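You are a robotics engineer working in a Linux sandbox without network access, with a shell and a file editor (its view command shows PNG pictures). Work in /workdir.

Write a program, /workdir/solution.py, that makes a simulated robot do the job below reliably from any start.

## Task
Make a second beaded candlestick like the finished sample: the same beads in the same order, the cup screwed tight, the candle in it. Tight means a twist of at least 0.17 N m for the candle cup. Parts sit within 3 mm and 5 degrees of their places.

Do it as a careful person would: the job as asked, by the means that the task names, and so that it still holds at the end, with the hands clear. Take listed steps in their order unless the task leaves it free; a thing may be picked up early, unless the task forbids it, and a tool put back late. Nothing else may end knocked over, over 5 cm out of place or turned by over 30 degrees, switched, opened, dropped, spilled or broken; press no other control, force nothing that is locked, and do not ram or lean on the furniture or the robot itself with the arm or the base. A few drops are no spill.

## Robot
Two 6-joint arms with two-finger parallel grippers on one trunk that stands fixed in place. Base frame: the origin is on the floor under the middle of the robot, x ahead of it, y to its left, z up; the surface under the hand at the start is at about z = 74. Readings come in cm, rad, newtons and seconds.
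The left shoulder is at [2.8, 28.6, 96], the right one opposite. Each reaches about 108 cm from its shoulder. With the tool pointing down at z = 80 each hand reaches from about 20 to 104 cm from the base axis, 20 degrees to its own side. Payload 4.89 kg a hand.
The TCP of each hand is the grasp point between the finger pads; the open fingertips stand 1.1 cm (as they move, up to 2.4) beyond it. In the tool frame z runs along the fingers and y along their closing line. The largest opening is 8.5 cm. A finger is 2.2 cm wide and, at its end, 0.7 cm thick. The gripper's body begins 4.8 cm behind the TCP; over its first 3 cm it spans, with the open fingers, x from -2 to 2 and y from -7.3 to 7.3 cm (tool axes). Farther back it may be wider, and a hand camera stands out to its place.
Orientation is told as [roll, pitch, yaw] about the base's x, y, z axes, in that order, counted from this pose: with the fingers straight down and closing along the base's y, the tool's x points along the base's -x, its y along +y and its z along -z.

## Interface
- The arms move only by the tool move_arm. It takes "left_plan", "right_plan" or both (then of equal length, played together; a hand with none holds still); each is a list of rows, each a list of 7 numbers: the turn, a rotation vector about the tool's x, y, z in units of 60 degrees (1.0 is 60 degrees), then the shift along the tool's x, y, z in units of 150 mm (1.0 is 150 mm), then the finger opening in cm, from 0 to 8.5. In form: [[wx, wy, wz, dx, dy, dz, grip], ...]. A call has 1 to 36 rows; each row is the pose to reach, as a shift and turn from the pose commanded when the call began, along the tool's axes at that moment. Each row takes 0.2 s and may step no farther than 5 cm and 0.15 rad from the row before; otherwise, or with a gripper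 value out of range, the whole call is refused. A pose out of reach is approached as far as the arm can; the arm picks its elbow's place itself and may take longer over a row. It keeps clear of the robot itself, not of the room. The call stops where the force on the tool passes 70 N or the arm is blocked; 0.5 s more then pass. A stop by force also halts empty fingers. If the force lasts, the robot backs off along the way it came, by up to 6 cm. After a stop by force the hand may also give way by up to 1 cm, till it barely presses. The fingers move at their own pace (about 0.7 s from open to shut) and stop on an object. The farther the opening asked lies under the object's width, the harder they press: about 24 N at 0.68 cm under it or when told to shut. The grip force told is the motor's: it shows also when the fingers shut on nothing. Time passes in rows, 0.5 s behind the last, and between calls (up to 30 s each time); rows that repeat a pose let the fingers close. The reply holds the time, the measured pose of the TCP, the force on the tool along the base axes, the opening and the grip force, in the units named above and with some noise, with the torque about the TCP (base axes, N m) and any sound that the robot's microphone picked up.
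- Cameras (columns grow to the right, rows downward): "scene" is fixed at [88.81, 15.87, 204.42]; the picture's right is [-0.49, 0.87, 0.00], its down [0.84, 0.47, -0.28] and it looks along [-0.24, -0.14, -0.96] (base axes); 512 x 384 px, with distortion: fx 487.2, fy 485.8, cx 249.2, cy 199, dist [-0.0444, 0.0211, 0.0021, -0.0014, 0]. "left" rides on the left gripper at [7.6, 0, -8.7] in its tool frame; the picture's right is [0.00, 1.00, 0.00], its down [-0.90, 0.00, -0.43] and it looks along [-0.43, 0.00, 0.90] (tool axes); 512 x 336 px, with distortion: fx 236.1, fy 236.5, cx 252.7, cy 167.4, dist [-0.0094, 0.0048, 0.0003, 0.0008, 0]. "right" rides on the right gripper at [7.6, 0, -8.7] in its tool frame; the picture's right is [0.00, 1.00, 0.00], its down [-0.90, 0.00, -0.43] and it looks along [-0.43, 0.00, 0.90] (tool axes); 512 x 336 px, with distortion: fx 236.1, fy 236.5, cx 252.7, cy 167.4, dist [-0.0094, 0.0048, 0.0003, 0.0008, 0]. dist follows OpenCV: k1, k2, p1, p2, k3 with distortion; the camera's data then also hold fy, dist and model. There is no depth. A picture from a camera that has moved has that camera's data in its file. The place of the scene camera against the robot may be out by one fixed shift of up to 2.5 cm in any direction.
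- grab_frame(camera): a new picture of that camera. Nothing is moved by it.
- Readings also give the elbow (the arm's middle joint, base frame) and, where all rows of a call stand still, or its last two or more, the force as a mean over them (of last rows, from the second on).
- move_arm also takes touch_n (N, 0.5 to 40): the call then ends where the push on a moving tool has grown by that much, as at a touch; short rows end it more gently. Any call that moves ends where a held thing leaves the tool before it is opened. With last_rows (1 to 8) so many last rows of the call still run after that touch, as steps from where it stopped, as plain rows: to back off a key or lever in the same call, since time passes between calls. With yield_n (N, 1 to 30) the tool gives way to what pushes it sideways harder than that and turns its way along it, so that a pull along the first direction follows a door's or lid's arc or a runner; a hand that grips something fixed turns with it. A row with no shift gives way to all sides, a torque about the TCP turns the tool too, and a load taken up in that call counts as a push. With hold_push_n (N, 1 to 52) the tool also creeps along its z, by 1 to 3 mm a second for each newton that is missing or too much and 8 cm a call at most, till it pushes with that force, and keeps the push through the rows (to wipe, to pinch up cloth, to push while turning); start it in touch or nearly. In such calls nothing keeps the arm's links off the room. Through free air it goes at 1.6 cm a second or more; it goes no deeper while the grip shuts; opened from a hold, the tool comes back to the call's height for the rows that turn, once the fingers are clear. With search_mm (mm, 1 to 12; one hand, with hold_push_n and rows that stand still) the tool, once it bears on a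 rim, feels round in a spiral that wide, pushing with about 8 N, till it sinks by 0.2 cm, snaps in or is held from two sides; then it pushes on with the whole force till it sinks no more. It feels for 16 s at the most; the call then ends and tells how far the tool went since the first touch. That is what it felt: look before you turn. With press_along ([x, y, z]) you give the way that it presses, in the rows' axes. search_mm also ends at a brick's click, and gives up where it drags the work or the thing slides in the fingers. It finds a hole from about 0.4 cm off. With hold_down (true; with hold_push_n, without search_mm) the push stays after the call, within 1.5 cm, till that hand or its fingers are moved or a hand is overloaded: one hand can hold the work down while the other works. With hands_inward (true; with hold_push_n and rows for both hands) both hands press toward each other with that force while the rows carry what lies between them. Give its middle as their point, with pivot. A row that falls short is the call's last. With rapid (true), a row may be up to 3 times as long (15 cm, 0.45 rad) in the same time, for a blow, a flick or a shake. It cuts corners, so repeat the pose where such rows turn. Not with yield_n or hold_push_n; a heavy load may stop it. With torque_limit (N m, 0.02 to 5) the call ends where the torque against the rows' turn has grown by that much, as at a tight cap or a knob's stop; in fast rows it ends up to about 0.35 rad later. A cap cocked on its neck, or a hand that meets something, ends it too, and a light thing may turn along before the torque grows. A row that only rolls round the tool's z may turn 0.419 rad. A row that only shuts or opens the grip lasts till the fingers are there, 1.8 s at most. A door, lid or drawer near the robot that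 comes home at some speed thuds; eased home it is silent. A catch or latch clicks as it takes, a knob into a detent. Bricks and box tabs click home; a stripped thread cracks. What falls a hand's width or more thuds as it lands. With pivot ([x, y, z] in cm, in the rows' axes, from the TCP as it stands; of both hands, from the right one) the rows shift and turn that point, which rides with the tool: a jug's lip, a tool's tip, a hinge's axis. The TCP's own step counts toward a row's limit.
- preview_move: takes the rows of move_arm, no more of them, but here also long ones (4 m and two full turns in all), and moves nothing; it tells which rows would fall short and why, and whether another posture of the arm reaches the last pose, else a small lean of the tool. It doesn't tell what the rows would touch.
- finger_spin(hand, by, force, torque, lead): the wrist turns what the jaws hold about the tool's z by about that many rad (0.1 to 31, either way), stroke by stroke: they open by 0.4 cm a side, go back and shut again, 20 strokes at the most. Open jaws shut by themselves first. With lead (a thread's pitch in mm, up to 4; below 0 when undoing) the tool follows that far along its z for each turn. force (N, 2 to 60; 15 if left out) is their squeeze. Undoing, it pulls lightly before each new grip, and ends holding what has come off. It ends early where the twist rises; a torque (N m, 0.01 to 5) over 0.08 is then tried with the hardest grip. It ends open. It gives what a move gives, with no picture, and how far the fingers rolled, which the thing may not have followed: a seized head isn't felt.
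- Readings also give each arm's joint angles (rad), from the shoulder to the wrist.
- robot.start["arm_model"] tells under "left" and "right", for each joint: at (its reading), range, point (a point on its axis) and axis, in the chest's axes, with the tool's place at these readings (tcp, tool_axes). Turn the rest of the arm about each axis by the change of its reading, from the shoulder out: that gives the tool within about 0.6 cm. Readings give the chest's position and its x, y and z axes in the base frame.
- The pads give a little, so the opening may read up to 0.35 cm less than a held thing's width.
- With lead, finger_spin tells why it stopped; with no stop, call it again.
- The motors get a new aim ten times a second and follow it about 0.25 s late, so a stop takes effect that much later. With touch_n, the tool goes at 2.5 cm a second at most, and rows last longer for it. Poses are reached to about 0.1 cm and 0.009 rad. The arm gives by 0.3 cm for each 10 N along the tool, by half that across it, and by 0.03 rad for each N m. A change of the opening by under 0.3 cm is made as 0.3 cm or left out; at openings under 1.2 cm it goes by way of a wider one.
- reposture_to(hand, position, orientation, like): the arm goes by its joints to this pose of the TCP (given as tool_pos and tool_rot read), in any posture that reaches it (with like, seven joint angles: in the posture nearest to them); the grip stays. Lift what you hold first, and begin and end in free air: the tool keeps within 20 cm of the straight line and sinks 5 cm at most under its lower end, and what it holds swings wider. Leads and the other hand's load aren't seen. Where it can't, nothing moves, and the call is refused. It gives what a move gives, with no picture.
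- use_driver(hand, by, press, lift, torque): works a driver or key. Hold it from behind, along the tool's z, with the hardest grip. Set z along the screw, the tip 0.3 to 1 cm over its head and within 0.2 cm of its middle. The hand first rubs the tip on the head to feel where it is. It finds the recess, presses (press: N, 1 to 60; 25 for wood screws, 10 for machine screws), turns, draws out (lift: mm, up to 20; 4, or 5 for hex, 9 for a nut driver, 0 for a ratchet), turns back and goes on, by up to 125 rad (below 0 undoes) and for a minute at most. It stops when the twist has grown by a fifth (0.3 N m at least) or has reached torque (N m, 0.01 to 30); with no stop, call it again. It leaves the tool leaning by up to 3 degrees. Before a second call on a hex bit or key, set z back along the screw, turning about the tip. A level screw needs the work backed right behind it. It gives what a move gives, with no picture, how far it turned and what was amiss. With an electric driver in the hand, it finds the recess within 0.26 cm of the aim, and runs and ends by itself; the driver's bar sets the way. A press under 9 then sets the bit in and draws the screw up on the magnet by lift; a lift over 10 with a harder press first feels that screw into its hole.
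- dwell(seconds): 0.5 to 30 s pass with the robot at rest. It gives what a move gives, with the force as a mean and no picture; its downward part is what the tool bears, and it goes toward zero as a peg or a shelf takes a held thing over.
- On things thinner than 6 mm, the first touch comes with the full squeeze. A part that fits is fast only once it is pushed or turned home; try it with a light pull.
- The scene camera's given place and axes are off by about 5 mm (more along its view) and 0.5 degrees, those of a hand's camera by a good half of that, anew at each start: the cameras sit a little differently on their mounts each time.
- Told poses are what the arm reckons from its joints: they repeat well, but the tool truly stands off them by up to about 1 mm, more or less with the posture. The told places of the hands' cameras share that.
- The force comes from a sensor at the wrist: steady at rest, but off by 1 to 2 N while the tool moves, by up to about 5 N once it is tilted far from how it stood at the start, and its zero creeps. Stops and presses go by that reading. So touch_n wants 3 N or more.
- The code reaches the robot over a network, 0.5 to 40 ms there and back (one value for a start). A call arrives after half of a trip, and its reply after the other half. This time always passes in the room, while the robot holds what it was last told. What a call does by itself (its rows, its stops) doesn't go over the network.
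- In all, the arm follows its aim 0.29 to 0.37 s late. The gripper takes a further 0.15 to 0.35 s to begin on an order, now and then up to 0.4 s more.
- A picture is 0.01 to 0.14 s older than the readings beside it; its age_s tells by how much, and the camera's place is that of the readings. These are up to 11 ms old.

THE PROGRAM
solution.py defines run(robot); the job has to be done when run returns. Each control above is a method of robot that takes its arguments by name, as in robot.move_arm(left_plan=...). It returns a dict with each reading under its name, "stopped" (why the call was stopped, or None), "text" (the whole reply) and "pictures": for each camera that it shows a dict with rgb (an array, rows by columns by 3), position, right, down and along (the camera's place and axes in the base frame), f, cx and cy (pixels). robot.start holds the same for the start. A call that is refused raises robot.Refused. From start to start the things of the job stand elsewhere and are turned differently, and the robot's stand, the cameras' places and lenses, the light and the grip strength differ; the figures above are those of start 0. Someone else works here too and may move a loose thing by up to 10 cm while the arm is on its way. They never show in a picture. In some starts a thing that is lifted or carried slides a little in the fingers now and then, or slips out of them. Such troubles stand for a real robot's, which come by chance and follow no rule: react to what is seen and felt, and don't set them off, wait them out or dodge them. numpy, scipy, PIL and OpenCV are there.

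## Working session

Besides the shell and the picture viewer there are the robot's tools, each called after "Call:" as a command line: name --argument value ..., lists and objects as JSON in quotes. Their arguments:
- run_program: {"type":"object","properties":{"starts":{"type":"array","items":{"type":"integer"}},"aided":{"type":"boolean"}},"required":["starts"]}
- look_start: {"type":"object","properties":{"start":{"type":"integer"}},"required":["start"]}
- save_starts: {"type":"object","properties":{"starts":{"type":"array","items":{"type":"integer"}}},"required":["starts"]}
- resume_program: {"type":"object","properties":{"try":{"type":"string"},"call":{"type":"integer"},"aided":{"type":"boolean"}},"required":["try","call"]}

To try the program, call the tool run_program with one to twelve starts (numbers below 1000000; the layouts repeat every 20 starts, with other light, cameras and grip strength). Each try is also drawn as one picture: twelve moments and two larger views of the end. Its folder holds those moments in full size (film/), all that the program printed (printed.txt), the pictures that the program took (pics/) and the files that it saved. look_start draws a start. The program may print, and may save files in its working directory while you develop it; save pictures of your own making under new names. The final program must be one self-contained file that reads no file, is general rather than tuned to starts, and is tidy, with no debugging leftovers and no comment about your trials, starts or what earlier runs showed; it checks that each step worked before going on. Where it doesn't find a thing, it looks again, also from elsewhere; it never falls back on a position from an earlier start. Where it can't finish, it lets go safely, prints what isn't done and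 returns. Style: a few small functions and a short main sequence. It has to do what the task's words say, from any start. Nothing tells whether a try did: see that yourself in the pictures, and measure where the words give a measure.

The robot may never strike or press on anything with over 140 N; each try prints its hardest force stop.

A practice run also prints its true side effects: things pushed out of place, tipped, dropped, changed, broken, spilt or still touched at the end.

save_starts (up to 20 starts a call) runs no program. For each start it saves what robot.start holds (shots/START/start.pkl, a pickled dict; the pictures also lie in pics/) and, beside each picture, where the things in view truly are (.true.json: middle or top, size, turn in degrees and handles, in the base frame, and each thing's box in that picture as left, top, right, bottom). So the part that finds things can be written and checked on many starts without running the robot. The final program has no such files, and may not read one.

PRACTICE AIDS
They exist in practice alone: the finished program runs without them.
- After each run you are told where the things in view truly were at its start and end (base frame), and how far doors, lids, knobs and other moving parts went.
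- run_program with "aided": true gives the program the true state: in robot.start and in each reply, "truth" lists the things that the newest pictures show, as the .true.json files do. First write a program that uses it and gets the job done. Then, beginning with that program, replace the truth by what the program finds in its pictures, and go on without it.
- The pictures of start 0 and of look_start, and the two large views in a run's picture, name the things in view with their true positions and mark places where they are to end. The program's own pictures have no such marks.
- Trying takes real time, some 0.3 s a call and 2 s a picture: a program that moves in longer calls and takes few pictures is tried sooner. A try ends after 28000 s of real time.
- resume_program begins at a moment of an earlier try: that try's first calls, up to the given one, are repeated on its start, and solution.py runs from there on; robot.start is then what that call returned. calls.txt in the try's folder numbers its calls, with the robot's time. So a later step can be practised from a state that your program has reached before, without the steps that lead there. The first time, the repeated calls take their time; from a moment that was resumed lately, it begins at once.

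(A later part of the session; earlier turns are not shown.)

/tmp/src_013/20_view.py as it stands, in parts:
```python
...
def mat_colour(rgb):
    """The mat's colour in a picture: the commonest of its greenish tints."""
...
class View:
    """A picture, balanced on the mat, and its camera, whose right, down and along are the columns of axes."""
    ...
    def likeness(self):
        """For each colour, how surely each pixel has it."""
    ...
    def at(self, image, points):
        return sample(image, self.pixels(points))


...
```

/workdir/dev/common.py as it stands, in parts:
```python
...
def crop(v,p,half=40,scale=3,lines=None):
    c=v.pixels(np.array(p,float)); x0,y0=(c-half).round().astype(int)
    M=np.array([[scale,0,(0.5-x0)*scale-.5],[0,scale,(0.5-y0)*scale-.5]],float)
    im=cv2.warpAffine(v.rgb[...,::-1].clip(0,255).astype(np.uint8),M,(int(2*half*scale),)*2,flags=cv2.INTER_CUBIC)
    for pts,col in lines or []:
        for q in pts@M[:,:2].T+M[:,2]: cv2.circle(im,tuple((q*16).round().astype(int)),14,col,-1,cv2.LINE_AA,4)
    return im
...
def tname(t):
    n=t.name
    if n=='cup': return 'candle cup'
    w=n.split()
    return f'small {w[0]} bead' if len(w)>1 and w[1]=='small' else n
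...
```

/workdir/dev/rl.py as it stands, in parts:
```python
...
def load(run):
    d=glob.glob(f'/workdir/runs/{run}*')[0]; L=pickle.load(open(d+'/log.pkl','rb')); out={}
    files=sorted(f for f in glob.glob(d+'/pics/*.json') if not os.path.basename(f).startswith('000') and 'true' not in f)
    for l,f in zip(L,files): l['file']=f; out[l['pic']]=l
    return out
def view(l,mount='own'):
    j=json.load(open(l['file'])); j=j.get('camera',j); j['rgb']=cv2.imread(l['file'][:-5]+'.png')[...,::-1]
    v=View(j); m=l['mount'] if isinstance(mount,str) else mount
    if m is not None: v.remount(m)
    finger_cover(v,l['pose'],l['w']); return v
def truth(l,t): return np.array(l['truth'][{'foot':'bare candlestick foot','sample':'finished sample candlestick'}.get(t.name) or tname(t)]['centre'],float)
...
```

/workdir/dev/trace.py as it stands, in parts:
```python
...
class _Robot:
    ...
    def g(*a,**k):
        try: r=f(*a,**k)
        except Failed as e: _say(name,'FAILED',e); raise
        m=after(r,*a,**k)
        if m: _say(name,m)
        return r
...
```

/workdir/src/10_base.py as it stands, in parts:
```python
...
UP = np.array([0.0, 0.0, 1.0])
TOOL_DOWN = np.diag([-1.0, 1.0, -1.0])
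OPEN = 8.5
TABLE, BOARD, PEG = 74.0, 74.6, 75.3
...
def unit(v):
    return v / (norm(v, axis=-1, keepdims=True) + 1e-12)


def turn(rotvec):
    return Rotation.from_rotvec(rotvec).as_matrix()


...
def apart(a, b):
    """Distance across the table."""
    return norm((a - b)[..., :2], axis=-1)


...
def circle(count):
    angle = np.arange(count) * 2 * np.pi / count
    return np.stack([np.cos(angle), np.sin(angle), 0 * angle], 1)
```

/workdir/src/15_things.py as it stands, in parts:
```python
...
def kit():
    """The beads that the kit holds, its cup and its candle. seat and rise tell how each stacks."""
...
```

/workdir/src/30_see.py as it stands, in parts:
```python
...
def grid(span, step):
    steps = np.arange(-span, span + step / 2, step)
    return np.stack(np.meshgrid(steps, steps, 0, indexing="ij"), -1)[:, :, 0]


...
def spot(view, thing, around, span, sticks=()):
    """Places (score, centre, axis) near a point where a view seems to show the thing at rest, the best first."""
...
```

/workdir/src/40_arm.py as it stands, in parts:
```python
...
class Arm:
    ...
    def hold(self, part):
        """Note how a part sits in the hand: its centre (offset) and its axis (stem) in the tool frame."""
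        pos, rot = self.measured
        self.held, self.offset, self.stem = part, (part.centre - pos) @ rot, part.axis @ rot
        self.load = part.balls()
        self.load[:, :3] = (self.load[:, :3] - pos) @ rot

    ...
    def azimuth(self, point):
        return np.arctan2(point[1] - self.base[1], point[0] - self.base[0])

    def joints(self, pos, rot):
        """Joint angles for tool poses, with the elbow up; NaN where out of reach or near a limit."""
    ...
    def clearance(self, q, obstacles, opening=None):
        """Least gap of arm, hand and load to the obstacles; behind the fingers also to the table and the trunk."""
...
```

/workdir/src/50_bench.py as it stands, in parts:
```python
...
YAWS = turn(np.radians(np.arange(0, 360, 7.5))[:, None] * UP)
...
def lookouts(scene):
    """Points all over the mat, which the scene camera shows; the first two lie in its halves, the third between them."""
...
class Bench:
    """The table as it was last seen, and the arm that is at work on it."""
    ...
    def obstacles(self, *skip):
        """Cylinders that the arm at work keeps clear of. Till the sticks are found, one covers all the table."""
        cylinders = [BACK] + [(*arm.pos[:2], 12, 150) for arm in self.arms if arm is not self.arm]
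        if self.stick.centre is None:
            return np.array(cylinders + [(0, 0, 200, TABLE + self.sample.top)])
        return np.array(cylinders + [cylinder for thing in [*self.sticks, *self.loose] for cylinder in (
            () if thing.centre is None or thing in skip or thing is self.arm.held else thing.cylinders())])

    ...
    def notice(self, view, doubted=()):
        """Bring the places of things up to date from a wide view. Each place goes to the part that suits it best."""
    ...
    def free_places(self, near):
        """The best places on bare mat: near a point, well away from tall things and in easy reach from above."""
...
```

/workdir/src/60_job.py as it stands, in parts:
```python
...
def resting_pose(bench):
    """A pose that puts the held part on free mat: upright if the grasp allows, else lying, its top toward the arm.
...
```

Call:
run_program --starts '[564,569,574,568,563,567,576,579]' --aided true

```text
start 564: the program ran to its end; ended at 874 s after 443 calls; force stops 0; side effects: none; picture: runs/025_start564/film.png
truly, at the start (base frame, cm): bare candlestick foot middle [60.7, 19.0, 83.3], turned -3.0 degrees; black disc bead middle [59.5, 2.8, 75.2], turned -159.0 degrees; teal round bead middle [83.4, 32.9, 75.8], turned -19.0 degrees; small yellow bead middle [69.2, 33.2, 75.5], turned 59.0 degrees; white barrel bead middle [41.8, -3.0, 75.3], turned -61.0 degrees; pink disc bead middle [83.9, 42.1, 74.6], turned 176.0 degrees; purple round bead middle [50.7, 10.0, 75.8], turned 41.0 degrees; small orange bead middle [79.8, 20.8, 75.5], turned 84.0 degrees; white disc bead middle [74.3, 31.5, 75.2], turned -122.0 degrees; candle middle [54.4, -5.3, 78.9], turned 41.0 degrees; candle cup middle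 [46.4, 15.0, 75.8], turned -41.0 degrees; small green bead middle [49.8, 0.0, 75.5], turned 41.0 degrees; grey bead board middle [52.6, 2.3, 75.0], turned -139.0 degrees; finished sample candlestick middle [77.3, -7.8, 88.0], turned -117.0 degrees; red round bead middle [77.0, 26.5, 75.8], turned 48.0 degrees; beige bead board middle [79.5, 29.2, 74.6], turned -132.0 degrees
truly, at the end (base frame, cm): bare candlestick foot middle [60.7, 19.0, 83.3], turned -3.0 degrees; black disc bead middle [60.7, 19.0, 77.0], turned -133.0 degrees; teal round bead middle [60.7, 19.0, 78.9], turned -60.0 degrees; small yellow bead middle [60.7, 19.0, 81.1], turned 34.0 degrees; white barrel bead middle [60.7, 19.0, 83.4], turned -29.0 degrees; pink disc bead middle [60.7, 19.0, 85.3], turned 161.0 degrees; purple round bead middle [60.6, 19.0, 87.2], turned 50.0 degrees; small orange bead middle [60.7, 19.0, 89.4], turned 84.0 degrees; white disc bead middle [60.7, 19.1, 91.0], turned -139.0 degrees; candle middle [60.7, 19.0, 97.5], turned -112.0 degrees; candle cup middle [60.7, 19.0, 93.5], turned -49.0 degrees
Trying again: the white barrel bead slipped out of the fingers.
Trying again: the white barrel bead has slid in the fingers.
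Trying again: the orange small bead has slid in the fingers.
Trying again: the white disc bead slipped out of the fingers.
Trying again: the candle slipped out of the fingers.
The candlestick is finished.

start 569: the program ran to its end; ended at 2170 s after 889 calls; force stops 0; side effects: stick candle on the floor; picture: runs/025_start569/film.png
truly, at the start (base frame, cm): bare candlestick foot middle [70.1, 7.0, 83.3], turned -74.0 degrees; black disc bead middle [58.8, -3.2, 75.2], turned 37.0 degrees; teal round bead middle [85.6, 31.2, 75.2], turned -138.0 degrees; small yellow bead middle [74.9, 22.5, 75.5], turned 45.0 degrees; white barrel bead middle [52.5, -20.9, 75.3], turned 168.0 degrees; pink disc bead middle [87.0, 11.7, 75.2], turned -144.0 degrees; purple round bead middle [51.1, 1.5, 75.8], turned 46.0 degrees; small orange bead middle [82.4, 36.1, 74.9], turned 107.0 degrees; white disc bead middle [90.7, 28.0, 74.6], turned 81.0 degrees; candle middle [56.2, -13.5, 78.9], turned 46.0 degrees; candle cup middle [66.1, -8.2, 76.4], turned -118.0 degrees; small green bead middle [51.1, -8.6, 75.5], turned 46.0 degrees; grey bead board middle [53.6, -6.0, 75.0], turned -134.0 degrees; finished sample candlestick middle [79.4, -18.2, 88.0], turned -149.0 degrees; red round bead middle [79.8, 17.6, 75.8], turned 45.0 degrees; beige bead board middle [82.4, 20.1, 74.6], turned -135.0 degrees
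truly, at the end (base frame, cm): bare candlestick foot middle [70.1, 7.0, 83.3], turned -74.0 degrees; black disc bead middle [70.1, 6.9, 77.0], turned 27.0 degrees; teal round bead middle [70.1, 7.0, 78.9], turned -154.0 degrees; small yellow bead middle [70.2, 6.9, 81.1], turned 158.0 degrees; white barrel bead middle [70.1, 7.0, 83.4], turned 176.0 degrees; pink disc bead middle [70.1, 6.9, 85.3], turned -173.0 degrees; white disc bead middle [70.1, 7.0, 91.0], turned -5.0 degrees; candle middle [48.6, 57.1, 1.1], turned 77.0 degrees; candle cup middle [70.1, 7.0, 93.5], turned -137.0 degrees
Trying again: the yellow small bead slipped out of the fingers.
Trying again: the purple round bead has slid in the fingers.
Trying again: the orange small bead slipped out of the fingers.
Trying again: the white disc bead is not where it was seen.
Trying again: the white disc bead has slid in the fingers.
Trying again: the cup slipped out of the fingers.
Trying again: the candle slipped out of the fingers.
Trying again: the candle was not found.
Trying again: the candle was not found.
Trying again: the candle was not found.
Trying again: the candle was not found.
Trying again: the candle was not found.
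Trying again: the candle was not found.
Trying again: the candle was not found.
Trying again: the candle was not found.
Trying again: the candle was not found.
The candlestick is not finished: the candle is not on the stick. Fitted so far: black disc bead, teal round bead, yellow small bead, white barrel bead, pink disc bead, purple round bead, orange small bead, white disc bead, cup.

start 574: the program ran to its end; ended at 649 s after 337 calls; force stops 0; side effects: none; picture: runs/025_start574/film.png
truly, at the start (base frame, cm): bare candlestick foot middle [58.9, -4.0, 83.3], turned -147.0 degrees; black disc bead middle [51.5, -16.8, 75.2], turned 22.0 degrees; teal round bead middle [81.4, 16.4, 75.2], turned -130.0 degrees; small yellow bead middle [64.3, 9.4, 75.5], turned -99.0 degrees; white barrel bead middle [51.8, -35.0, 75.3], turned -22.0 degrees; pink disc bead middle [84.7, -1.8, 75.0], turned -66.0 degrees; purple round bead middle [47.5, -13.0, 75.8], turned 116.0 degrees; small orange bead middle [77.8, -3.4, 75.5], turned -20.0 degrees; white disc bead middle [77.9, 20.3, 74.6], turned 39.0 degrees; candle middle [49.4, -29.8, 78.9], turned 45.0 degrees; candle cup middle [56.7, -27.0, 76.4], turned 9.0 degrees; finished sample candlestick middle [66.1, -31.7, 88.0], turned -138.0 degrees; small green bead middle [44.5, -24.8, 75.5], turned 45.0 degrees; grey bead board middle [47.0, -22.3, 75.0], turned -135.0 degrees; red round bead middle [72.8, 3.4, 75.8], turned 45.0 degrees; beige bead board middle [75.3, 6.0, 74.6], turned -135.0 degrees
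truly, at the end (base frame, cm): bare candlestick foot middle [58.9, -4.1, 83.3], turned -147.0 degrees; black disc bead middle [58.9, -4.2, 77.0], turned 70.0 degrees; teal round bead middle [58.9, -4.2, 78.9], turned -137.0 degrees; white barrel bead middle [58.9, -4.1, 83.4], turned 46.0 degrees; pink disc bead middle [83.8, -3.5, 75.9], turned 67.0 degrees; purple round bead middle [47.5, -13.0, 75.8], turned 116.0 degrees; small orange bead middle [77.7, -3.4, 75.5], turned -20.0 degrees; white disc bead middle [77.9, 20.3, 74.6], turned 39.0 degrees; candle middle [49.4, -29.8, 78.9], turned 45.0 degrees; candle cup middle [56.7, -27.0, 76.4], turned 9.0 degrees
Trying again: the pink disc bead was not gripped.
Trying again: the pink disc bead was not gripped.
Trying again: the pink disc bead was not found.
The candlestick is not finished: the pink disc bead is not on the stick. Fitted so far: black disc bead, teal round bead, yellow small bead, white barrel bead.

start 568: the program ran to its end; ended at 579 s after 320 calls; force stops 0; side effects: none; picture: runs/025_start568/film.png
truly, at the start (base frame, cm): bare candlestick foot middle [47.4, 36.1, 83.3], turned -84.0 degrees; black disc bead middle [42.0, 22.3, 75.2], turned 120.0 degrees; teal round bead middle [35.5, 59.7, 75.8], turned 37.0 degrees; small yellow bead middle [31.7, 67.1, 74.9], turned -55.0 degrees; white barrel bead middle [59.7, 17.7, 75.3], turned -124.0 degrees; pink disc bead middle [47.0, 59.6, 75.2], turned -157.0 degrees; purple round bead middle [37.0, 21.1, 75.8], turned 90.0 degrees; small orange bead middle [33.6, 51.1, 75.5], turned 0.0 degrees; white disc bead middle [46.7, 69.1, 74.6], turned -102.0 degrees; candle middle [51.0, 13.9, 78.9], turned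 90.0 degrees; candle cup middle [53.8, 23.5, 76.4], turned 166.0 degrees; small green bead middle [44.0, 13.9, 75.5], turned 90.0 degrees; grey bead board middle [44.0, 17.5, 75.0], turned -90.0 degrees; finished sample candlestick middle [69.5, 29.5, 88.0], turned -101.0 degrees
truly, at the end (base frame, cm): bare candlestick foot middle [47.4, 36.1, 83.3], turned -84.0 degrees; black disc bead middle [47.5, 36.1, 77.0], turned 143.0 degrees; teal round bead middle [47.5, 36.1, 78.9], turned -46.0 degrees; small yellow bead middle [47.5, 36.1, 81.1], turned -61.0 degrees; white barrel bead middle [47.4, 36.2, 83.4], turned -164.0 degrees; pink disc bead middle [47.4, 36.1, 85.3], turned 166.0 degrees; purple round bead middle [47.4, 36.2, 87.2], turned 108.0 degrees; white disc bead middle [47.3, 36.1, 91.0], turned -147.0 degrees; candle middle [51.0, 13.4, 78.9], turned 88.0 degrees; candle cup middle [62.5, 28.1, 75.8], turned -135.0 degrees; beige bead board middle [44.2, 56.9, 74.6], turned -88.0 degrees; red round bead middle [44.3, 53.3, 75.8], turned 92.0 degrees
Trying again: the yellow small bead slipped out of the fingers.
Trying again: the white barrel bead slipped out of the fingers.
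Trying again: the cup slipped out of the fingers.
Trying again: no grasp of the cup.
Trying again: no grasp of the cup.
Trying again: no grasp of the cup.
Trying again: no grasp of the cup.
Trying again: no grasp of the cup.
Trying again: no grasp of the cup.
Trying again: no grasp of the cup.
Trying again: no grasp of the cup.
Trying again: no grasp of the cup.
The candlestick is not finished: the cup is not on the stick. Fitted so far: black disc bead, teal round bead, yellow small bead, white barrel bead, pink disc bead, purple round bead, orange small bead, white disc bead.

start 563: the program ran to its end; ended at 904 s after 439 calls; force stops 0; side effects: none; picture: runs/025_start563/film.png
truly, at the start (base frame, cm): bare candlestick foot middle [67.2, -1.1, 83.3], turned -68.0 degrees; black disc bead middle [53.7, -9.2, 75.2], turned 45.0 degrees; teal round bead middle [94.1, 18.2, 75.2], turned -2.0 degrees; small yellow bead middle [71.4, 19.0, 75.5], turned 45.0 degrees; white barrel bead middle [43.6, -6.2, 75.9], turned 11.0 degrees; pink disc bead middle [81.8, 30.0, 74.6], turned 166.0 degrees; purple round bead middle [51.6, -3.0, 75.8], turned 169.0 degrees; small orange bead middle [85.8, 5.0, 75.1], turned 126.0 degrees; white disc bead middle [89.3, 22.4, 74.6], turned -29.0 degrees; candle middle [53.6, -19.3, 78.9], turned 45.0 degrees; candle cup middle [59.6, -15.0, 76.4], turned 22.0 degrees; finished sample candlestick middle [76.3, -19.9, 88.0], turned -101.0 degrees; red round bead middle [76.3, 14.1, 75.8], turned 45.0 degrees; beige bead board middle [78.8, 16.6, 74.6], turned -135.0 degrees; small green bead middle [48.6, -14.3, 75.5], turned 45.0 degrees; grey bead board middle [51.1, -11.8, 75.0], turned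 -135.0 degrees
truly, at the end (base frame, cm): bare candlestick foot middle [67.2, -1.1, 83.3], turned -69.0 degrees; black disc bead middle [67.2, -1.1, 77.0], turned 54.0 degrees; teal round bead middle [67.2, -1.1, 78.9], turned -41.0 degrees; small yellow bead middle [67.3, -1.1, 81.1], turned 33.0 degrees; white barrel bead middle [67.3, -1.1, 83.4], turned 31.0 degrees; pink disc bead middle [67.3, -1.1, 85.3], turned 174.0 degrees; purple round bead middle [67.2, -1.1, 87.2], turned 146.0 degrees; small orange bead middle [67.2, -1.1, 89.4], turned 18.0 degrees; white disc bead middle [67.3, -1.1, 91.0], turned -58.0 degrees; candle middle [67.1, -1.1, 97.5], turned 68.0 degrees; candle cup middle [67.2, -1.1, 93.5], turned 28.0 degrees
Trying again: the white barrel bead slipped out of the fingers.
Trying again: the pink disc bead slipped out of the fingers.
Trying again: the cup slipped out of the fingers.
The candlestick is finished.

start 567: the program ran to its end; ended at 894 s after 431 calls; force stops 0; side effects: none; picture: runs/025_start567/film.png
truly, at the start (base frame, cm): bare candlestick foot middle [62.5, -1.8, 83.3], turned -117.0 degrees; black disc bead middle [53.1, -16.2, 75.2], turned 45.0 degrees; teal round bead middle [90.0, 3.0, 75.2], turned -106.0 degrees; small yellow bead middle [66.1, 18.1, 74.9], turned 104.0 degrees; white barrel bead middle [47.3, -32.0, 75.3], turned 63.0 degrees; pink disc bead middle [83.6, 21.1, 74.6], turned -67.0 degrees; purple round bead middle [49.0, -9.1, 75.8], turned -12.0 degrees; small orange bead middle [77.2, -6.4, 75.1], turned 5.0 degrees; white disc bead middle [94.0, 10.9, 74.6], turned -1.0 degrees; candle middle [53.0, -26.2, 78.9], turned 45.0 degrees; candle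 cup middle [60.5, -23.7, 76.4], turned 169.0 degrees; finished sample candlestick middle [75.0, -28.2, 88.0], turned -158.0 degrees; red round bead middle [75.9, 6.8, 75.8], turned 46.0 degrees; beige bead board middle [78.4, 9.4, 74.6], turned -134.0 degrees; small green bead middle [48.0, -21.3, 75.5], turned 45.0 degrees; grey bead board middle [50.6, -18.7, 75.0], turned -135.0 degrees
truly, at the end (base frame, cm): bare candlestick foot middle [62.5, -1.8, 83.3], turned -117.0 degrees; black disc bead middle [62.4, -1.8, 77.0], turned 90.0 degrees; teal round bead middle [62.5, -1.8, 78.9], turned -150.0 degrees; small yellow bead middle [62.4, -1.8, 81.1], turned 74.0 degrees; white barrel bead middle [62.4, -1.8, 83.4], turned 98.0 degrees; pink disc bead middle [62.4, -1.8, 85.3], turned -82.0 degrees; purple round bead middle [62.4, -1.8, 87.2], turned 94.0 degrees; small orange bead middle [62.5, -1.8, 89.4], turned 40.0 degrees; white disc bead middle [62.4, -1.8, 91.0], turned -77.0 degrees; candle middle [62.5, -1.9, 97.5], turned 67.0 degrees; candle cup middle [62.5, -1.8, 93.5], turned -174.0 degrees
Trying again: the black disc bead slipped out of the fingers.
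Trying again: the purple round bead slipped out of the fingers.
Trying again: the cup slipped out of the fingers.
The candlestick is finished.

start 576: the program ran to its end; ended at 1100 s after 564 calls; force stops 0; side effects: none; picture: runs/025_start576/film.png
truly, at the start (base frame, cm): bare candlestick foot middle [75.9, -1.2, 83.3], turned -90.0 degrees; black disc bead middle [60.3, -8.7, 75.2], turned 45.0 degrees; teal round bead middle [92.8, 9.5, 75.8], turned -27.0 degrees; small yellow bead middle [80.2, 11.8, 75.5], turned 76.0 degrees; white barrel bead middle [50.9, -10.7, 75.9], turned -22.0 degrees; pink disc bead middle [88.7, 29.4, 74.6], turned -164.0 degrees; purple round bead middle [56.9, -4.3, 75.8], turned -70.0 degrees; small orange bead middle [90.9, 4.8, 75.5], turned 46.0 degrees; white disc bead middle [82.5, 18.0, 75.2], turned -95.0 degrees; candle middle [60.1, -18.7, 78.9], turned 45.0 degrees; candle cup middle [70.3, -13.4, 76.4], turned 169.0 degrees; finished sample candlestick middle [78.3, -22.5, 88.0], turned -105.0 degrees; small green bead middle [55.2, -13.8, 75.5], turned 45.0 degrees; grey bead board middle [57.7, -11.2, 75.0], turned -135.0 degrees; red round bead middle [85.8, 9.6, 75.8], turned 46.0 degrees; beige bead board middle [88.3, 12.2, 74.6], turned -134.0 degrees
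truly, at the end (base frame, cm): bare candlestick foot middle [75.9, -1.2, 83.3], turned -90.0 degrees; black disc bead middle [75.8, -1.2, 77.0], turned 68.0 degrees; teal round bead middle [75.9, -1.1, 78.9], turned -110.0 degrees; small yellow bead middle [75.9, -1.1, 81.1], turned 89.0 degrees; white barrel bead middle [75.9, -1.2, 83.4], turned 17.0 degrees; pink disc bead middle [75.8, -1.2, 85.3], turned 128.0 degrees; purple round bead middle [75.8, -1.2, 87.2], turned -95.0 degrees; small orange bead middle [75.8, -1.2, 89.4], turned -41.0 degrees; white disc bead middle [75.8, -1.2, 91.0], turned -56.0 degrees; candle middle [75.8, -1.2, 97.5], turned 13.0 degrees; candle cup middle [75.9, -1.2, 93.5], turned 159.0 degrees
Trying again: the teal round bead has slid in the fingers.
Trying again: the yellow small bead slipped out of the fingers.
Trying again: the orange small bead has slid in the fingers.
Trying again: the orange small bead has slid in the fingers.
Trying again: the white disc bead slipped out of the fingers.
Trying again: the cup slipped out of the fingers.
The candlestick is finished.

start 579: the program ran to its end; ended at 1792 s after 681 calls; force stops 0; side effects: stick bead6 on the floor; picture: runs/025_start579/film.png
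truly, at the start (base frame, cm): bare candlestick foot middle [59.3, -8.8, 83.3], turned -41.0 degrees; black disc bead middle [54.6, -17.9, 75.0], turned -159.0 degrees; teal round bead middle [90.6, 7.2, 75.2], turned 144.0 degrees; small yellow bead middle [72.4, -7.5, 74.9], turned 52.0 degrees; white barrel bead middle [37.4, -30.0, 75.3], turned -147.0 degrees; pink disc bead middle [80.2, 11.0, 75.2], turned -50.0 degrees; purple round bead middle [40.8, -10.0, 75.2], turned 146.0 degrees; small orange bead middle [77.3, -1.3, 75.5], turned 44.0 degrees; white disc bead middle [68.7, 11.0, 75.2], turned 136.0 degrees; candle middle [50.5, -31.3, 78.9], turned 43.0 degrees; candle cup middle [60.0, -25.6, 76.4], turned -169.0 degrees; finished sample candlestick middle [67.3, -35.4, 88.0], turned -152.0 degrees; small green bead middle [45.8, -26.2, 75.5], turned 43.0 degrees; grey bead board middle [48.4, -23.7, 75.0], turned -137.0 degrees; red round bead middle [72.5, 3.7, 75.8], turned 44.0 degrees; beige bead board middle [75.1, 6.2, 74.6], turned -136.0 degrees
truly, at the end (base frame, cm): bare candlestick foot middle [59.3, -8.8, 83.3], turned -41.0 degrees; black disc bead middle [59.3, -8.9, 77.0], turned 168.0 degrees; teal round bead middle [59.3, -8.9, 78.9], turned 82.0 degrees; pink disc bead middle [59.3, -8.8, 85.3], turned 27.0 degrees; small orange bead middle [77.3, -1.3, 75.5], turned 44.0 degrees; white disc bead middle [68.7, 11.0, 75.2], turned 136.0 degrees; candle middle [50.5, -31.3, 78.9], turned 43.0 degrees; candle cup middle [60.0, -25.6, 76.4], turned -169.0 degrees
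Trying again: the pink disc bead slipped out of the fingers.
Trying again: the purple round bead slipped out of the fingers.
Trying again: the purple round bead was not found.
Trying again: the purple round bead was not found.
Trying again: the purple round bead was not found.
Trying again: the purple round bead was not found.
Trying again: the purple round bead was not found.
Trying again: the purple round bead was not found.
Trying again: the purple round bead was not found.
Trying again: the purple round bead was not found.
Trying again: the purple round bead was not found.
The candlestick is not finished: the purple round bead is not on the stick. Fitted so far: black disc bead, teal round bead, yellow small bead, white barrel bead, pink disc bead.
```

```bash
cd /workdir; grep -n "will drop" runs/025_start574/notes.txt; sed -n '/white barrel bead DONE/,$p' runs/025_start574/notes.txt | grep -v "let_go\|^$" | cut -c1-225
```

```text
10:  52.4 c30 p13 will drop {'cup', 'orange small bead', 'pink disc bead'}
 218.8 c127 p42 add white barrel bead DONE
 225.9 c131 p44 locate ('right', 'pink disc bead [84.65, -1.9, 75.0] tilt 10.8 err [-0.05, -0.1, -0.0] true tilt 14', np.float64(1.15), 0.92)
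 225.9 c131 p44 best_grasp ('yaw -38 pitch 0 off', [0.55, 0.0, 1.52])
 228.5 c133 p45 measure ('pink disc bead [84.65, -1.9, 75.01] tilt 14.1 err [-0.05, -0.1, 0.01] true tilt 14', [0.92, 0.88])
 228.5 c133 p45 best_grasp ('yaw -45 pitch 0 off', [0.55, 0.0, 1.52])
 237.0 c138 p46 pick_up ('pink disc bead [84.59, -1.98, 75.01] tilt 14.0 err [-0.01, -0.08, -3.89] true tilt 14', 'offset', [0.61, -0.09, 1.55], 'stem', [-0.24, 0.0, -0.97], 3.8)
 245.7 c143 p46 set_down [85.07, -2.31, 80.46]
 252.1 c147 p48 locate ('right', 'pink disc bead [84.55, -1.96, 75.02] tilt 11.4 err [-0.05, -0.06, 0.02] true tilt 14', np.float64(1.18), 0.92)
 252.1 c147 p48 best_grasp ('yaw -38 pitch 0 off', [0.55, 0.0, 1.52])
 254.7 c149 p49 measure ('pink disc bead [84.55, -1.95, 75.02] tilt 14.2 err [-0.05, -0.05, 0.02] true tilt 14', [0.91, 0.87])
 254.7 c149 p49 best_grasp ('yaw -38 pitch 0 off', [0.55, 0.0, 1.52])
 263.1 c154 p50 pick_up ('pink disc bead [84.51, -1.99, 75.02] tilt 14.1 err [0.01, -0.09, -3.98] true tilt 15', 'offset', [0.62, -0.1, 1.5], 'stem', [-0.25, -0.02, -0.97], 3.76)
 271.6 c159 p50 set_down [84.96, -2.3, 80.41]
 278.0 c163 p52 locate ('right', 'pink disc bead [84.4, -1.98, 75.0] tilt 12.0 err [-0.1, -0.08, 0.0] true tilt 15', np.float64(1.2), 0.92)
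 278.0 c163 p52 best_grasp ('yaw 15 pitch 0 off', [0.0, 0.0, 1.82])
 282.0 c165 p53 measure ('pink disc bead [84.4, -1.98, 75.03] tilt 13.7 err [-0.1, -0.08, 0.03] true tilt 15', [0.93, 0.86])
 282.0 c165 p53 best_grasp ('yaw -8 pitch 0 off', [0.0, 0.0, 1.97])
 284.9 c167 p54 measure ('pink disc bead [84.4, -1.98, 75.04] tilt 14.6 err [-0.1, -0.08, 0.04] true tilt 15', [0.92, 0.87, 0.85])
 284.9 c167 p54 best_grasp ('yaw -8 pitch 0 off', [0.0, 0.0, 1.97])
 293.5 c172 p55 pick_up ('pink disc bead [84.48, -2.07, 75.06] tilt 14.0 err [-0.02, -0.07, -3.94] true tilt 13', 'offset', [-0.1, -0.07, 1.95], 'stem', [-0.2, -0.14, -0.97], 3.76)
 302.0 c177 p55 set_down [84.4, -1.95, 80.93]
 309.0 c181 p57 locate ('right', 'pink disc bead [84.49, -1.98, 75.01] tilt 11.0 err [-0.11, -0.08, 0.01] true tilt 14', np.float64(1.19), 0.93)
 309.0 c181 p57 best_grasp ('yaw 30 pitch 0 off', [0.0, 0.0, 1.82])
 313.4 c183 p58 measure ('pink disc bead [84.49, -2.01, 75.01] tilt 12.8 err [-0.11, -0.11, 0.01] true tilt 14', [0.94, 0.85])
 313.4 c183 p58 best_grasp ('yaw 30 pitch 0 off', [0.0, 0.0, 1.82])
 323.7 c188 p58 pick_up FAILED the pink disc bead was not gripped
 337.0 c193 p60 locate ('left', 'pink disc bead [84.78, -1.24, 75.09] tilt 11.9 err [-0.02, -0.04, 0.09] true tilt 17', np.float64(1.21), 0.85)
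 337.0 c193 p60 best_grasp ('yaw 68 pitch 0 off', [0.0, 0.0, 1.82])
 339.4 c195 p61 measure ('pink disc bead [84.77, -1.26, 75.14] tilt 13.3 err [-0.03, -0.06, 0.14] true tilt 17', [0.87, 0.82])
 339.4 c195 p61 best_grasp ('yaw 68 pitch 0 off', [0.0, 0.0, 1.82])
 345.2 c198 p61    STOP move_arm stopped in row 1 (left hand): the held thing left the tool; the commanded pose is now the measured one
 347.7 c200 p61 pick_up FAILED the pink disc bead was not gripped
 369.7 c209 p65 locate ('right', 'pink disc bead [84.14, -2.52, 75.98] tilt 89.5 err [-0.06, -0.12, 0.08] true tilt 90', np.float64(0.96), 0.95)
 369.7 c209 p65 best_grasp ('yaw -30 pitch -38 off', [-0.55, -0.0, 1.97])
 372.6 c211 p66 measure ('pink disc bead [84.12, -2.46, 75.94] tilt 89.7 err [-0.08, -0.06, 0.04] true tilt 90', [0.9, 0.67])
 372.6 c211 p66 best_grasp ('yaw -30 pitch -38 off', [-0.55, -0.0, 1.97])
 380.9 c216 p67 pick_up ('pink disc bead [84.06, -2.5, 75.92] tilt 89.7 err [-0.14, -0.0, -3.98] true tilt 90', 'offset', [-0.48, -0.1, 2.04], 'stem', [-0.79, 0.14, 0.6], 3.8)
 389.6 c221 p67 set_down [80.64, -0.44, 80.29]
 405.6 c229 p71 locate ('right', 'pink disc bead [84.08, -2.66, 76.01] tilt 89.6 err [-0.12, -0.06, 0.11] true tilt 90', np.float64(0.98), 0.91)
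 405.6 c229 p71 best_grasp ('yaw -30 pitch -38 off', [-0.55, 0.0, 1.96])
 408.4 c231 p72 measure ('pink disc bead [84.05, -2.6, 75.95] tilt 89.9 err [-0.15, -0.0, 0.05] true tilt 90', [0.9, 0.7])
 408.4 c231 p72 best_grasp ('yaw -30 pitch -38 off', [-0.55, -0.0, 1.97])
 416.6 c236 p73 pick_up ('pink disc bead [84.0, -2.61, 75.89] tilt 89.9 err [-0.2, 0.09, -4.01] true tilt 90', 'offset', [-0.51, -0.05, 2.01], 'stem', [-0.79, 0.13, 0.6], 3.8)
 425.1 c241 p73 set_down [80.59, -0.58, 80.26]
 440.6 c249 p77 locate ('right', 'pink disc bead [83.95, -2.93, 76.0] tilt 89.6 err [-0.05, -0.13, 0.1] true tilt 90', np.float64(0.94), 0.95)
 440.6 c249 p77 best_grasp ('yaw -15 pitch -15 off', [0.0, -0.0, 1.52])
 442.9 c251 p78 measure ('pink disc bead [83.97, -2.91, 75.92] tilt 89.7 err [-0.03, -0.11, 0.02] true tilt 90', [0.95, 0.83])
 442.9 c251 p78 best_grasp ('yaw -15 pitch -15 off', [0.0, -0.0, 1.52])
 451.2 c256 p79 pick_up ('pink disc bead [83.96, -2.96, 75.92] tilt 89.8 err [-0.04, -0.06, -3.98] true tilt 90', 'offset', [0.01, -0.08, 1.54], 'stem', [-0.96, -0.13, 0.26], 3.8)
 459.9 c261 p79 set_down [82.63, -2.51, 81.14]
 475.6 c269 p83 locate ('right', 'pink disc bead [83.85, -3.22, 75.98] tilt 89.6 err [-0.05, -0.12, 0.08] true tilt 90', np.float64(0.93), 0.95)
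 475.6 c269 p83 best_grasp ('yaw -15 pitch -7 off', [-0.0, 0.0, 1.52])
 478.0 c271 p84 measure ('pink disc bead [83.85, -3.21, 75.94] tilt 89.9 err [-0.05, -0.11, 0.04] true tilt 90', [0.9, 0.8])
 478.0 c271 p84 best_grasp ('yaw -15 pitch -7 off', [-0.0, 0.0, 1.52])
 486.2 c276 p85 pick_up ('pink disc bead [83.85, -3.2, 75.93] tilt 89.8 err [-0.05, 0.0, -3.97] true tilt 90', 'offset', [-0.02, -0.05, 1.55], 'stem', [-0.98, -0.13, 0.12], 3.84)
 494.9 c281 p85 set_down [83.17, -3.01, 81.3]
 641.1 c335 p107 locate FAILED the pink disc bead was not found
 641.1 c335 p107 pick_up FAILED the pink disc bead was not found
 641.1 c335 p107 add FAILED the pink disc bead is not on the stick
 648.9 c337 p107 END
```

```bash
cd /workdir/dev && cat > t20.py <<'EOF'
from rl import *
L=load('025_start574'); ims=[]
for k in (43,47,59,106):
    v=view(L[k]); j=cv2.imread(L[k]['file'][:-5]+'.png'); print(k,mat_colour(j[...,::-1].astype(np.float32)),(v.likeness['mat']>.5).mean())
    ims.append(np.vstack([j,cv2.cvtColor((v.likeness['mat']*v.clear*255).astype(np.uint8),8)]))
cv2.imwrite('/tmp/a.png',cv2.resize(np.hstack(ims),None,fx=.75,fy=.75,interpolation=cv2.INTER_AREA))
EOF
python3 t20.py
```

```text
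43 [109.5   146.688 139.812] 0.2532377697172619
47 [111.688 149.75  142.438] 0.3065708705357143
59 [ 93.5   120.625 110.5  ] 0.3081868489583333
106 [103.062 138.688 131.75 ] 0.22238304501488096
```

View /tmp/a.png

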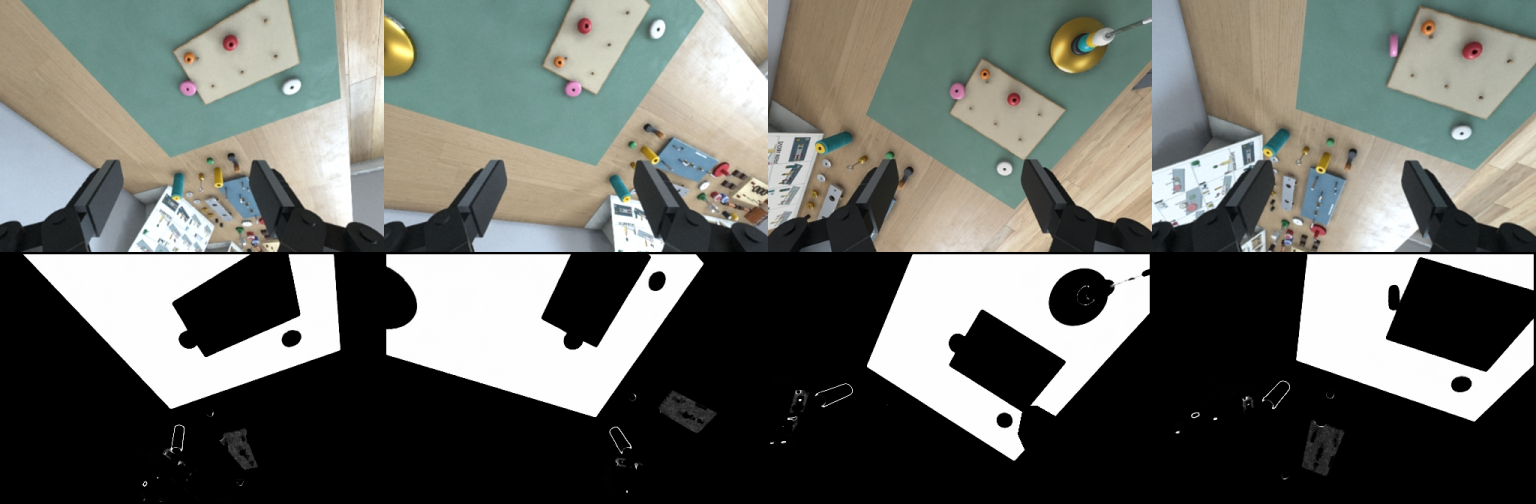

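```bash
cd /workdir/dev && cat > replay.py <<'EOF'
"""replay.py RUN : runs the current src against the recorded replies as long as possible (needs replies.pkl)"""
EOF
ls ../runs/025_start574 | head -20; sed -n 1,12p ../runs/025_start574/calls.txt | cut -c1-200; sed -n '136,146p' ../runs/025_start574/calls.txt | cut -c1-250; grep -n "set_down\|locate\|calibrate\|find_st" ../runs/025_start574/notes.txt | head -14 | cut -c1-170
```

```text
calls.txt
film
film.png
log.pkl
notes.txt
pics
printed.txt
solution.py
1 3.3 s move_arm
2 5.2 s move_arm
3 5.2 s grab_frame
4 8.5 s move_arm
5 8.6 s grab_frame
6 12.5 s move_arm
7 12.5 s grab_frame
8 14.9 s move_arm
9 14.9 s grab_frame
10 19.1 s move_arm
11 19.2 s grab_frame
12 23.4 s move_arm
136 235.2 s move_arm
137 235.2 s grab_frame
138 237.0 s move_arm
139 238.7 s move_arm
140 240.8 s move_arm
141 243.2 s move_arm
142 244.4 s move_arm
143 245.7 s move_arm
144 248.6 s move_arm
145 248.6 s grab_frame
146 252.1 s move_arm
1:   8.5 c5 p2 find_sticks ['foot [59.22, -4.08, 74.0] tilt 0.0 err [0.32, -0.08] true tilt 0', 'sample [66.75, -32.19, 74.0] tilt 0.0 err [0.65, -0.49] true tilt 0']
2:  27.6 c15 p7 calibrate ('right', [0.23, -0.199, 0.396, 0.005, 0.001, -0.002], 'foot [58.86, -4.1, 74.0] tilt 0.0 err [-0.04, -0.1] true tilt 0')
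5:  42.2 c23 p11 locate ('right', 'black disc bead [51.4, -16.92, 75.29] tilt 5.4 err [-0.1, -0.12, 0.09] true tilt 0', np.float64(1.11), 0.77)
21:  97.6 c54 p21 calibrate ('left', [-0.191, -0.349, 0.051, -0.002, 0.004, -0.002], 'foot [58.9, -4.03, 74.01] tilt 0.0 err [-0.0, -0.03] true tilt 0')
22: 104.6 c58 p23 locate ('left', 'teal round bead [81.37, 16.42, 75.51] tilt 2.7 err [-0.03, 0.02, 0.31] true tilt 0', np.float64(1.16), 0.9)
37: 143.1 c82 p30 locate ('left', 'yellow small bead [64.23, 9.42, 75.64] tilt 3.1 err [-0.07, 0.02, 0.14] true tilt 0', np.float64(1.2), 0.92)
51: 185.9 c107 p37 locate ('right', 'white barrel bead [51.76, -35.08, 75.31] tilt 2.4 err [-0.04, -0.08, 0.01] true tilt 0', np.float64(1.01), 0.94)
65: 225.9 c131 p44 locate ('right', 'pink disc bead [84.65, -1.9, 75.0] tilt 10.8 err [-0.05, -0.1, -0.0] true tilt 14', np.float64(1.15), 0.92)
71: 245.7 c143 p46 set_down [85.07, -2.31, 80.46]
72: 252.1 c147 p48 locate ('right', 'pink disc bead [84.55, -1.96, 75.02] tilt 11.4 err [-0.05, -0.06, 0.02] true tilt 14', np.float64(1.18), 0.92)
78: 271.6 c159 p50 set_down [84.96, -2.3, 80.41]
79: 278.0 c163 p52 locate ('right', 'pink disc bead [84.4, -1.98, 75.0] tilt 12.0 err [-0.1, -0.08, 0.0] true tilt 15', np.float64(1.2), 0.92)
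87: 302.0 c177 p55 set_down [84.4, -1.95, 80.93]
88: 309.0 c181 p57 locate ('right', 'pink disc bead [84.49, -1.98, 75.01] tilt 11.0 err [-0.11, -0.08, 0.01] true tilt 14', np.float64(1.19), 0.93)
```

```bash
cd /workdir/dev && cat > t21.py <<'EOF'
from rl import *
L=load('025_start574')
class R: start=pickle.load(open('/workdir/shots/14/start.pkl','rb'))
b=Bench(R); b.arm=arm=b.arms[1]; l=L[46]
b.lookouts=lookouts(View(R.start['pictures']['scene'])); la=b.arms[0]; az=la.azimuth(b.lookouts[2])+.9; la.pos=la.base+turn(az*UP)@(44,0,16)
for s in b.sticks: s.centre=truth(l,s)*(1,1,0)+74*UP
b.notice(view(L[43]))
for p in b.loose: print(p.name,p.centre,round(p.score,2))
arm.measured=l['pose']; arm.pos,arm.rot=l['pose']; part=b.beads[2]; part.centre=np.array([84.59,-1.98,75.01]); part.axis=arm.rot@unit(np.array([-.24,0,-.97])); arm.hold(part); arm.picked_at=arm.pos,arm.rot
pts=b.free_places(part.centre); print(len(pts),np.array(pts)[:5])
print(resting_pose(b))
EOF
python3 t21.py
```

```text
black disc bead None 0.0
white disc bead [77.266 19.425 76.193] 1.03
pink disc bead [84.668 -1.788 74.9  ] 1.15
teal round bead [119.917   3.91   75.485] 0.51
purple round bead None 0.0
red round bead [72.667  3.46  75.485] 0.97
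yellow small bead [116.918  11.112  75.185] 0.54
orange small bead [77.768 -3.438 75.185] 1.05
green small bead [107.618  11.262  75.438] 0.61
white barrel bead None 0.0
cup [115.801  17.149  76.1  ] 0.91
candle None 0.0
0 []
(array([85.09, -2.34, 76.56]), array([[-0.71 ,  0.705, -0.003],
       [ 0.705,  0.709, -0.003],
       [ 0.   , -0.004, -1.   ]]))
```

```bash
cd /workdir/dev && cat >> t21.py <<'EOF'
near=part.centre
points = grid(40, 2).reshape(-1, 3) + (*near[:2], TABLE)
patch = np.concatenate([radius * circle(16) for radius in (1, 2.5, 4, 5)])
mat = cv2.blur(b.wide.likeness["mat"], (5, 5)) * b.wide.clear
points = points[b.wide.at(mat, points[:, None] + patch).min(1) > 0.5]; print(len(points))
for p in points[::4]:
    q=arm.joints(p+2.4*UP,YAWS[::4]@TOOL_DOWN); g=np.isfinite(q[:,0]); print(p,apart(p,arm.base).round(),g.sum(),arm.clearance(q[g],b.obstacles(),OPEN).round(1) if g.any() else '')
EOF
python3 t21.py | tail -30
```

```text
cup [115.801  17.149  76.1  ] 0.91
candle None 0.0
0 []
(array([85.09, -2.34, 76.56]), array([[-0.71 ,  0.705, -0.003],
       [ 0.705,  0.709, -0.003],
       [ 0.   , -0.004, -1.   ]]))
89
[ 76.59 -15.98  74.  ] 75.0 12 [-3.7 -3.7 -3.7 -3.7 -3.7 -3.7 -3.7 -3.7 -3.7 -3.7 -3.7 -3.7]
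[ 78.59 -19.98  74.  ] 76.0 11 [-3. -3. -3. -3. -3. -3. -3. -3. -3. -3. -3.]
[ 78.59 -11.98  74.  ] 79.0 12 [-2.3 -2.3 -2.3 -2.3 -2.3 -2.3 -2.3 -2.3 -2.3 -2.3 -2.3 -2.3]
[ 80.59 -17.98  74.  ] 78.0 11 [-3.4 -3.4 -3.4 -3.4 -3.4 -3.4 -3.4 -3.4 -3.4 -3.4 -3.4]
[ 82.59 -21.98  74.  ] 79.0 11 [-1.5 -1.5 -1.5 -1.5 -1.5 -1.5 -1.5 -1.5 -1.5 -1.5 -1.5]
[ 82.59 -13.98  74.  ] 82.0 12 [-1.9 -1.9 -1.9 -1.9 -1.9 -1.9 -1.9 -1.9 -1.9 -1.9 -1.9 -1.9]
[ 84.59 -17.98  74.  ] 82.0 11 [-1.4 -1.4 -1.4 -1.4 -1.4 -1.4 -1.4 -1.4 -1.4 -1.4 -1.4]
[84.59 -9.98 74.  ] 85.0 12 [-0.8 -0.8 -0.8 -0.8 -0.8 -0.8 -0.8 -0.8 -0.8 -0.8 -0.8 -0.8]
[ 86.59 -15.98  74.  ] 85.0 11 [-2. -2. -2. -2. -2. -2. -2. -2. -2. -2. -2.]
[86.59 14.02 74.  ] 98.0 0 
[ 88.59 -11.98  74.  ] 88.0 12 [-1.5 -1.5 -1.5 -1.5 -1.5 -1.5 -1.5 -1.5 -1.5 -1.5 -1.5 -1.5]
[ 90.59 -13.98  74.  ] 89.0 12 [-2.3 -2.3 -2.3 -2.3 -2.3 -2.3 -2.3 -2.3 -2.3 -2.3 -2.3 -2.3]
[90.59 10.02 74.  ] 99.0 0 
[92.59 -7.98 74.  ] 93.0 0 
[92.59  0.02 74.  ] 96.0 0 
[94.59 -7.98 74.  ] 95.0 0 
[94.59  0.02 74.  ] 98.0 0 
[94.59  8.02 74.  ] 102.0 0 
[96.59 -1.98 74.  ] 99.0 0 
[96.59  6.02 74.  ] 103.0 0 
[98.59  0.02 74.  ] 102.0 0 
[100.59  -1.98  74.  ] 103.0 0 
[102.59   0.02  74.  ] 105.0 0 
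```

```bash
cd /workdir/dev && cat > t22.py <<'EOF'
from rl import *
L=load('025_start574'); part=kit()[0][2]; ims=[]
for k in range(86,98):
    l=L[k]; v=view(l); c=truth(l,part)
    sp=spot(v,part,c,4)
    print(k,l['cam'],l['pose'][0].round(),c,l['truth']['pink disc bead']['tilt'],[(round(float(s),2),(p-c).round(1).tolist(),round(a[2],2)) for s,p,a in sp[:2]])
    ims.append(cv2.resize(cv2.imread(l['file'][:-5]+'.png'),None,fx=.6,fy=.6,interpolation=cv2.INTER_AREA))
cv2.imwrite('/tmp/a.png',np.vstack([np.hstack(ims[i:i+4]) for i in(0,4,8)]))
EOF
python3 t22.py
```

```text
86 right [ 80.  -9. 108.] [83.8 -3.5 75.9] 90 [(0.48, [-0.0, 0.0, 0.3], np.float64(0.0))]
87 right [81. -9. 84.] [83.8 -3.5 75.9] 90 [(0.23, [-0.4, 0.1, 0.3], np.float64(0.0))]
88 right [ 73.  -3. 107.] [83.8 -3.5 75.9] 90 [(0.67, [-0.3, 0.0, 0.3], np.float64(0.0))]
89 right [89. -5. 84.] [83.8 -3.5 75.9] 90 [(0.24, [-0.5, 0.0, 0.3], np.float64(0.0))]
90 right [ 53. -28. 107.] [83.8 -3.5 75.9] 90 [(0.49, [-0.4, -0.5, 0.3], np.float64(0.0))]
91 right [ 75.  -7. 106.] [83.8 -3.5 75.9] 90 [(0.45, [-0.2, 0.0, 0.3], np.float64(0.0))]
92 right [ 64. -12. 107.] [83.8 -3.5 75.9] 90 [(0.7, [-0.3, -0.1, 0.3], np.float64(0.0))]
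93 right [ 51. -47. 107.] [83.8 -3.5 75.9] 90 [(0.6, [-0.4, -0.4, 0.3], np.float64(0.0))]
94 right [ 30. -18. 106.] [83.8 -3.5 75.9] 90 []
95 right [ 51.   1. 107.] [83.8 -3.5 75.9] 90 []
96 left [ 76.  19. 107.] [83.8 -3.5 75.9] 90 [(0.66, [-0.1, 0.2, 0.3], np.float64(0.0))]
97 right [ 83.  -1. 103.] [83.8 -3.5 75.9] 90 [(0.42, [-0.3, -0.0, 0.3], np.float64(0.0))]
```

View /tmp/a.png

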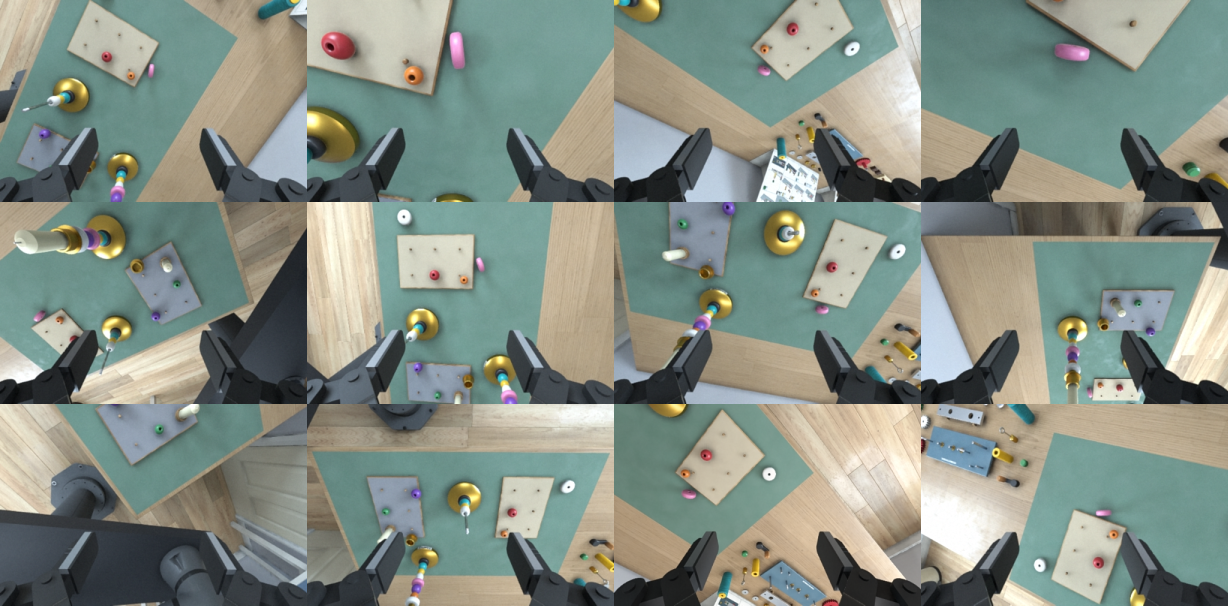

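```bash
cd /workdir/dev && cat > t23.py <<'EOF'
from rl import *
import re
ims=[]
for d in sorted(glob.glob('/workdir/runs/02[45]_*'))+sorted(glob.glob('/workdir/runs/014_*')):
    L=load(d.split('/')[-1]); lines=open(d+'/notes.txt').read().split('\n'); pk=None
    for line in lines:
        m=re.search(r" p(\d+) pick_up \('(.*?) \[.*'offset', (\[.*?\]), 'stem', (\[.*?\]), (.*)\)",line)
        if m: pk=m
        m=re.search(r" p(\d+) (check_hold FAILED|aim \()",line)
        if m:
            b,cup,candle=kit(); part=[p for p in b+[cup,candle] if p.name==pk[2]][0]
            a,l=L[int(pk[1])],L[int(m[1])]
            o=[(truth(x,part)-x['pose'][0])@x['pose'][1] for x in(a,l)]; t=[x['truth'][tname(part)]['tilt'] for x in(a,l)]
            if 'FAIL' in m[2] or norm(o[1]-o[0])>.25 or abs(t[1]-t[0])>4:
                print(d[-3:],m[2][-6:],part.name,l['cam'],'slide',(o[1]-o[0]).round(2),'tilt',t,'w',a['w'],l['w'])
                if 'FAIL' in m[2]: ims.append(np.vstack([crop(view(x),x['pose'][0]+x['pose'][1]@eval(pk[3]),45,1.3) for x in(a,l)]))
cv2.imwrite('/tmp/a.png',np.hstack(ims))
EOF
python3 t23.py
```

```text
541 FAILED yellow small bead left slide [0.54 0.05 0.22] tilt [0, 10] w 2.24 2.24
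543 FAILED white barrel bead right slide [-0.02  0.   -0.43] tilt [0, 0] w 2.32 2.32
552 FAILED purple round bead right slide [-0.01 -0.11  0.06] tilt [13, 13] w 2.84 2.84
557 aim ( orange small bead left slide [-0.04  0.06  0.01] tilt [0, 14] w 2.27 2.27
557 FAILED cup left slide [-0.22 -0.01  0.03] tilt [0, 1] w 2.87 2.87
557 aim ( candle right slide [0.08 0.24 0.09] tilt [1, 0] w 2.06 2.06
559 FAILED white barrel bead right slide [-0.06 -0.06 -0.25] tilt [179, 177] w 2.3 2.38
559 aim ( cup right slide [-0.06  0.05  0.3 ] tilt [0, 0] w 2.88 2.88
564 FAILED white barrel bead right slide [-0.04  0.07 -0.48] tilt [180, 180] w 2.31 2.35
564 FAILED orange small bead left slide [-0.01 -0.03 -0.02] tilt [0, 17] w 2.24 2.24
569 FAILED purple round bead left slide [-0.05 -0.06  0.03] tilt [3, 13] w 2.85 2.8
569 FAILED white disc bead left slide [-0.01 -0.05 -0.23] tilt [0, 0] w 3.71 3.71
576 FAILED teal round bead left slide [-0.02 -0.03  0.04] tilt [0, 0] w 2.88 2.88
576 FAILED orange small bead left slide [0.07 0.05 0.11] tilt [1, 1] w 2.28 2.28
576 FAILED orange small bead left slide [-0.01  0.02  0.1 ] tilt [1, 1] w 2.28 2.28
524 FAILED purple round bead left slide [-0.05 -0.01  0.04] tilt [2, 16] w 2.89 2.83
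534 FAILED purple round bead right slide [-0.   -0.01 -0.13] tilt [0, 10] w 2.88 2.85
```

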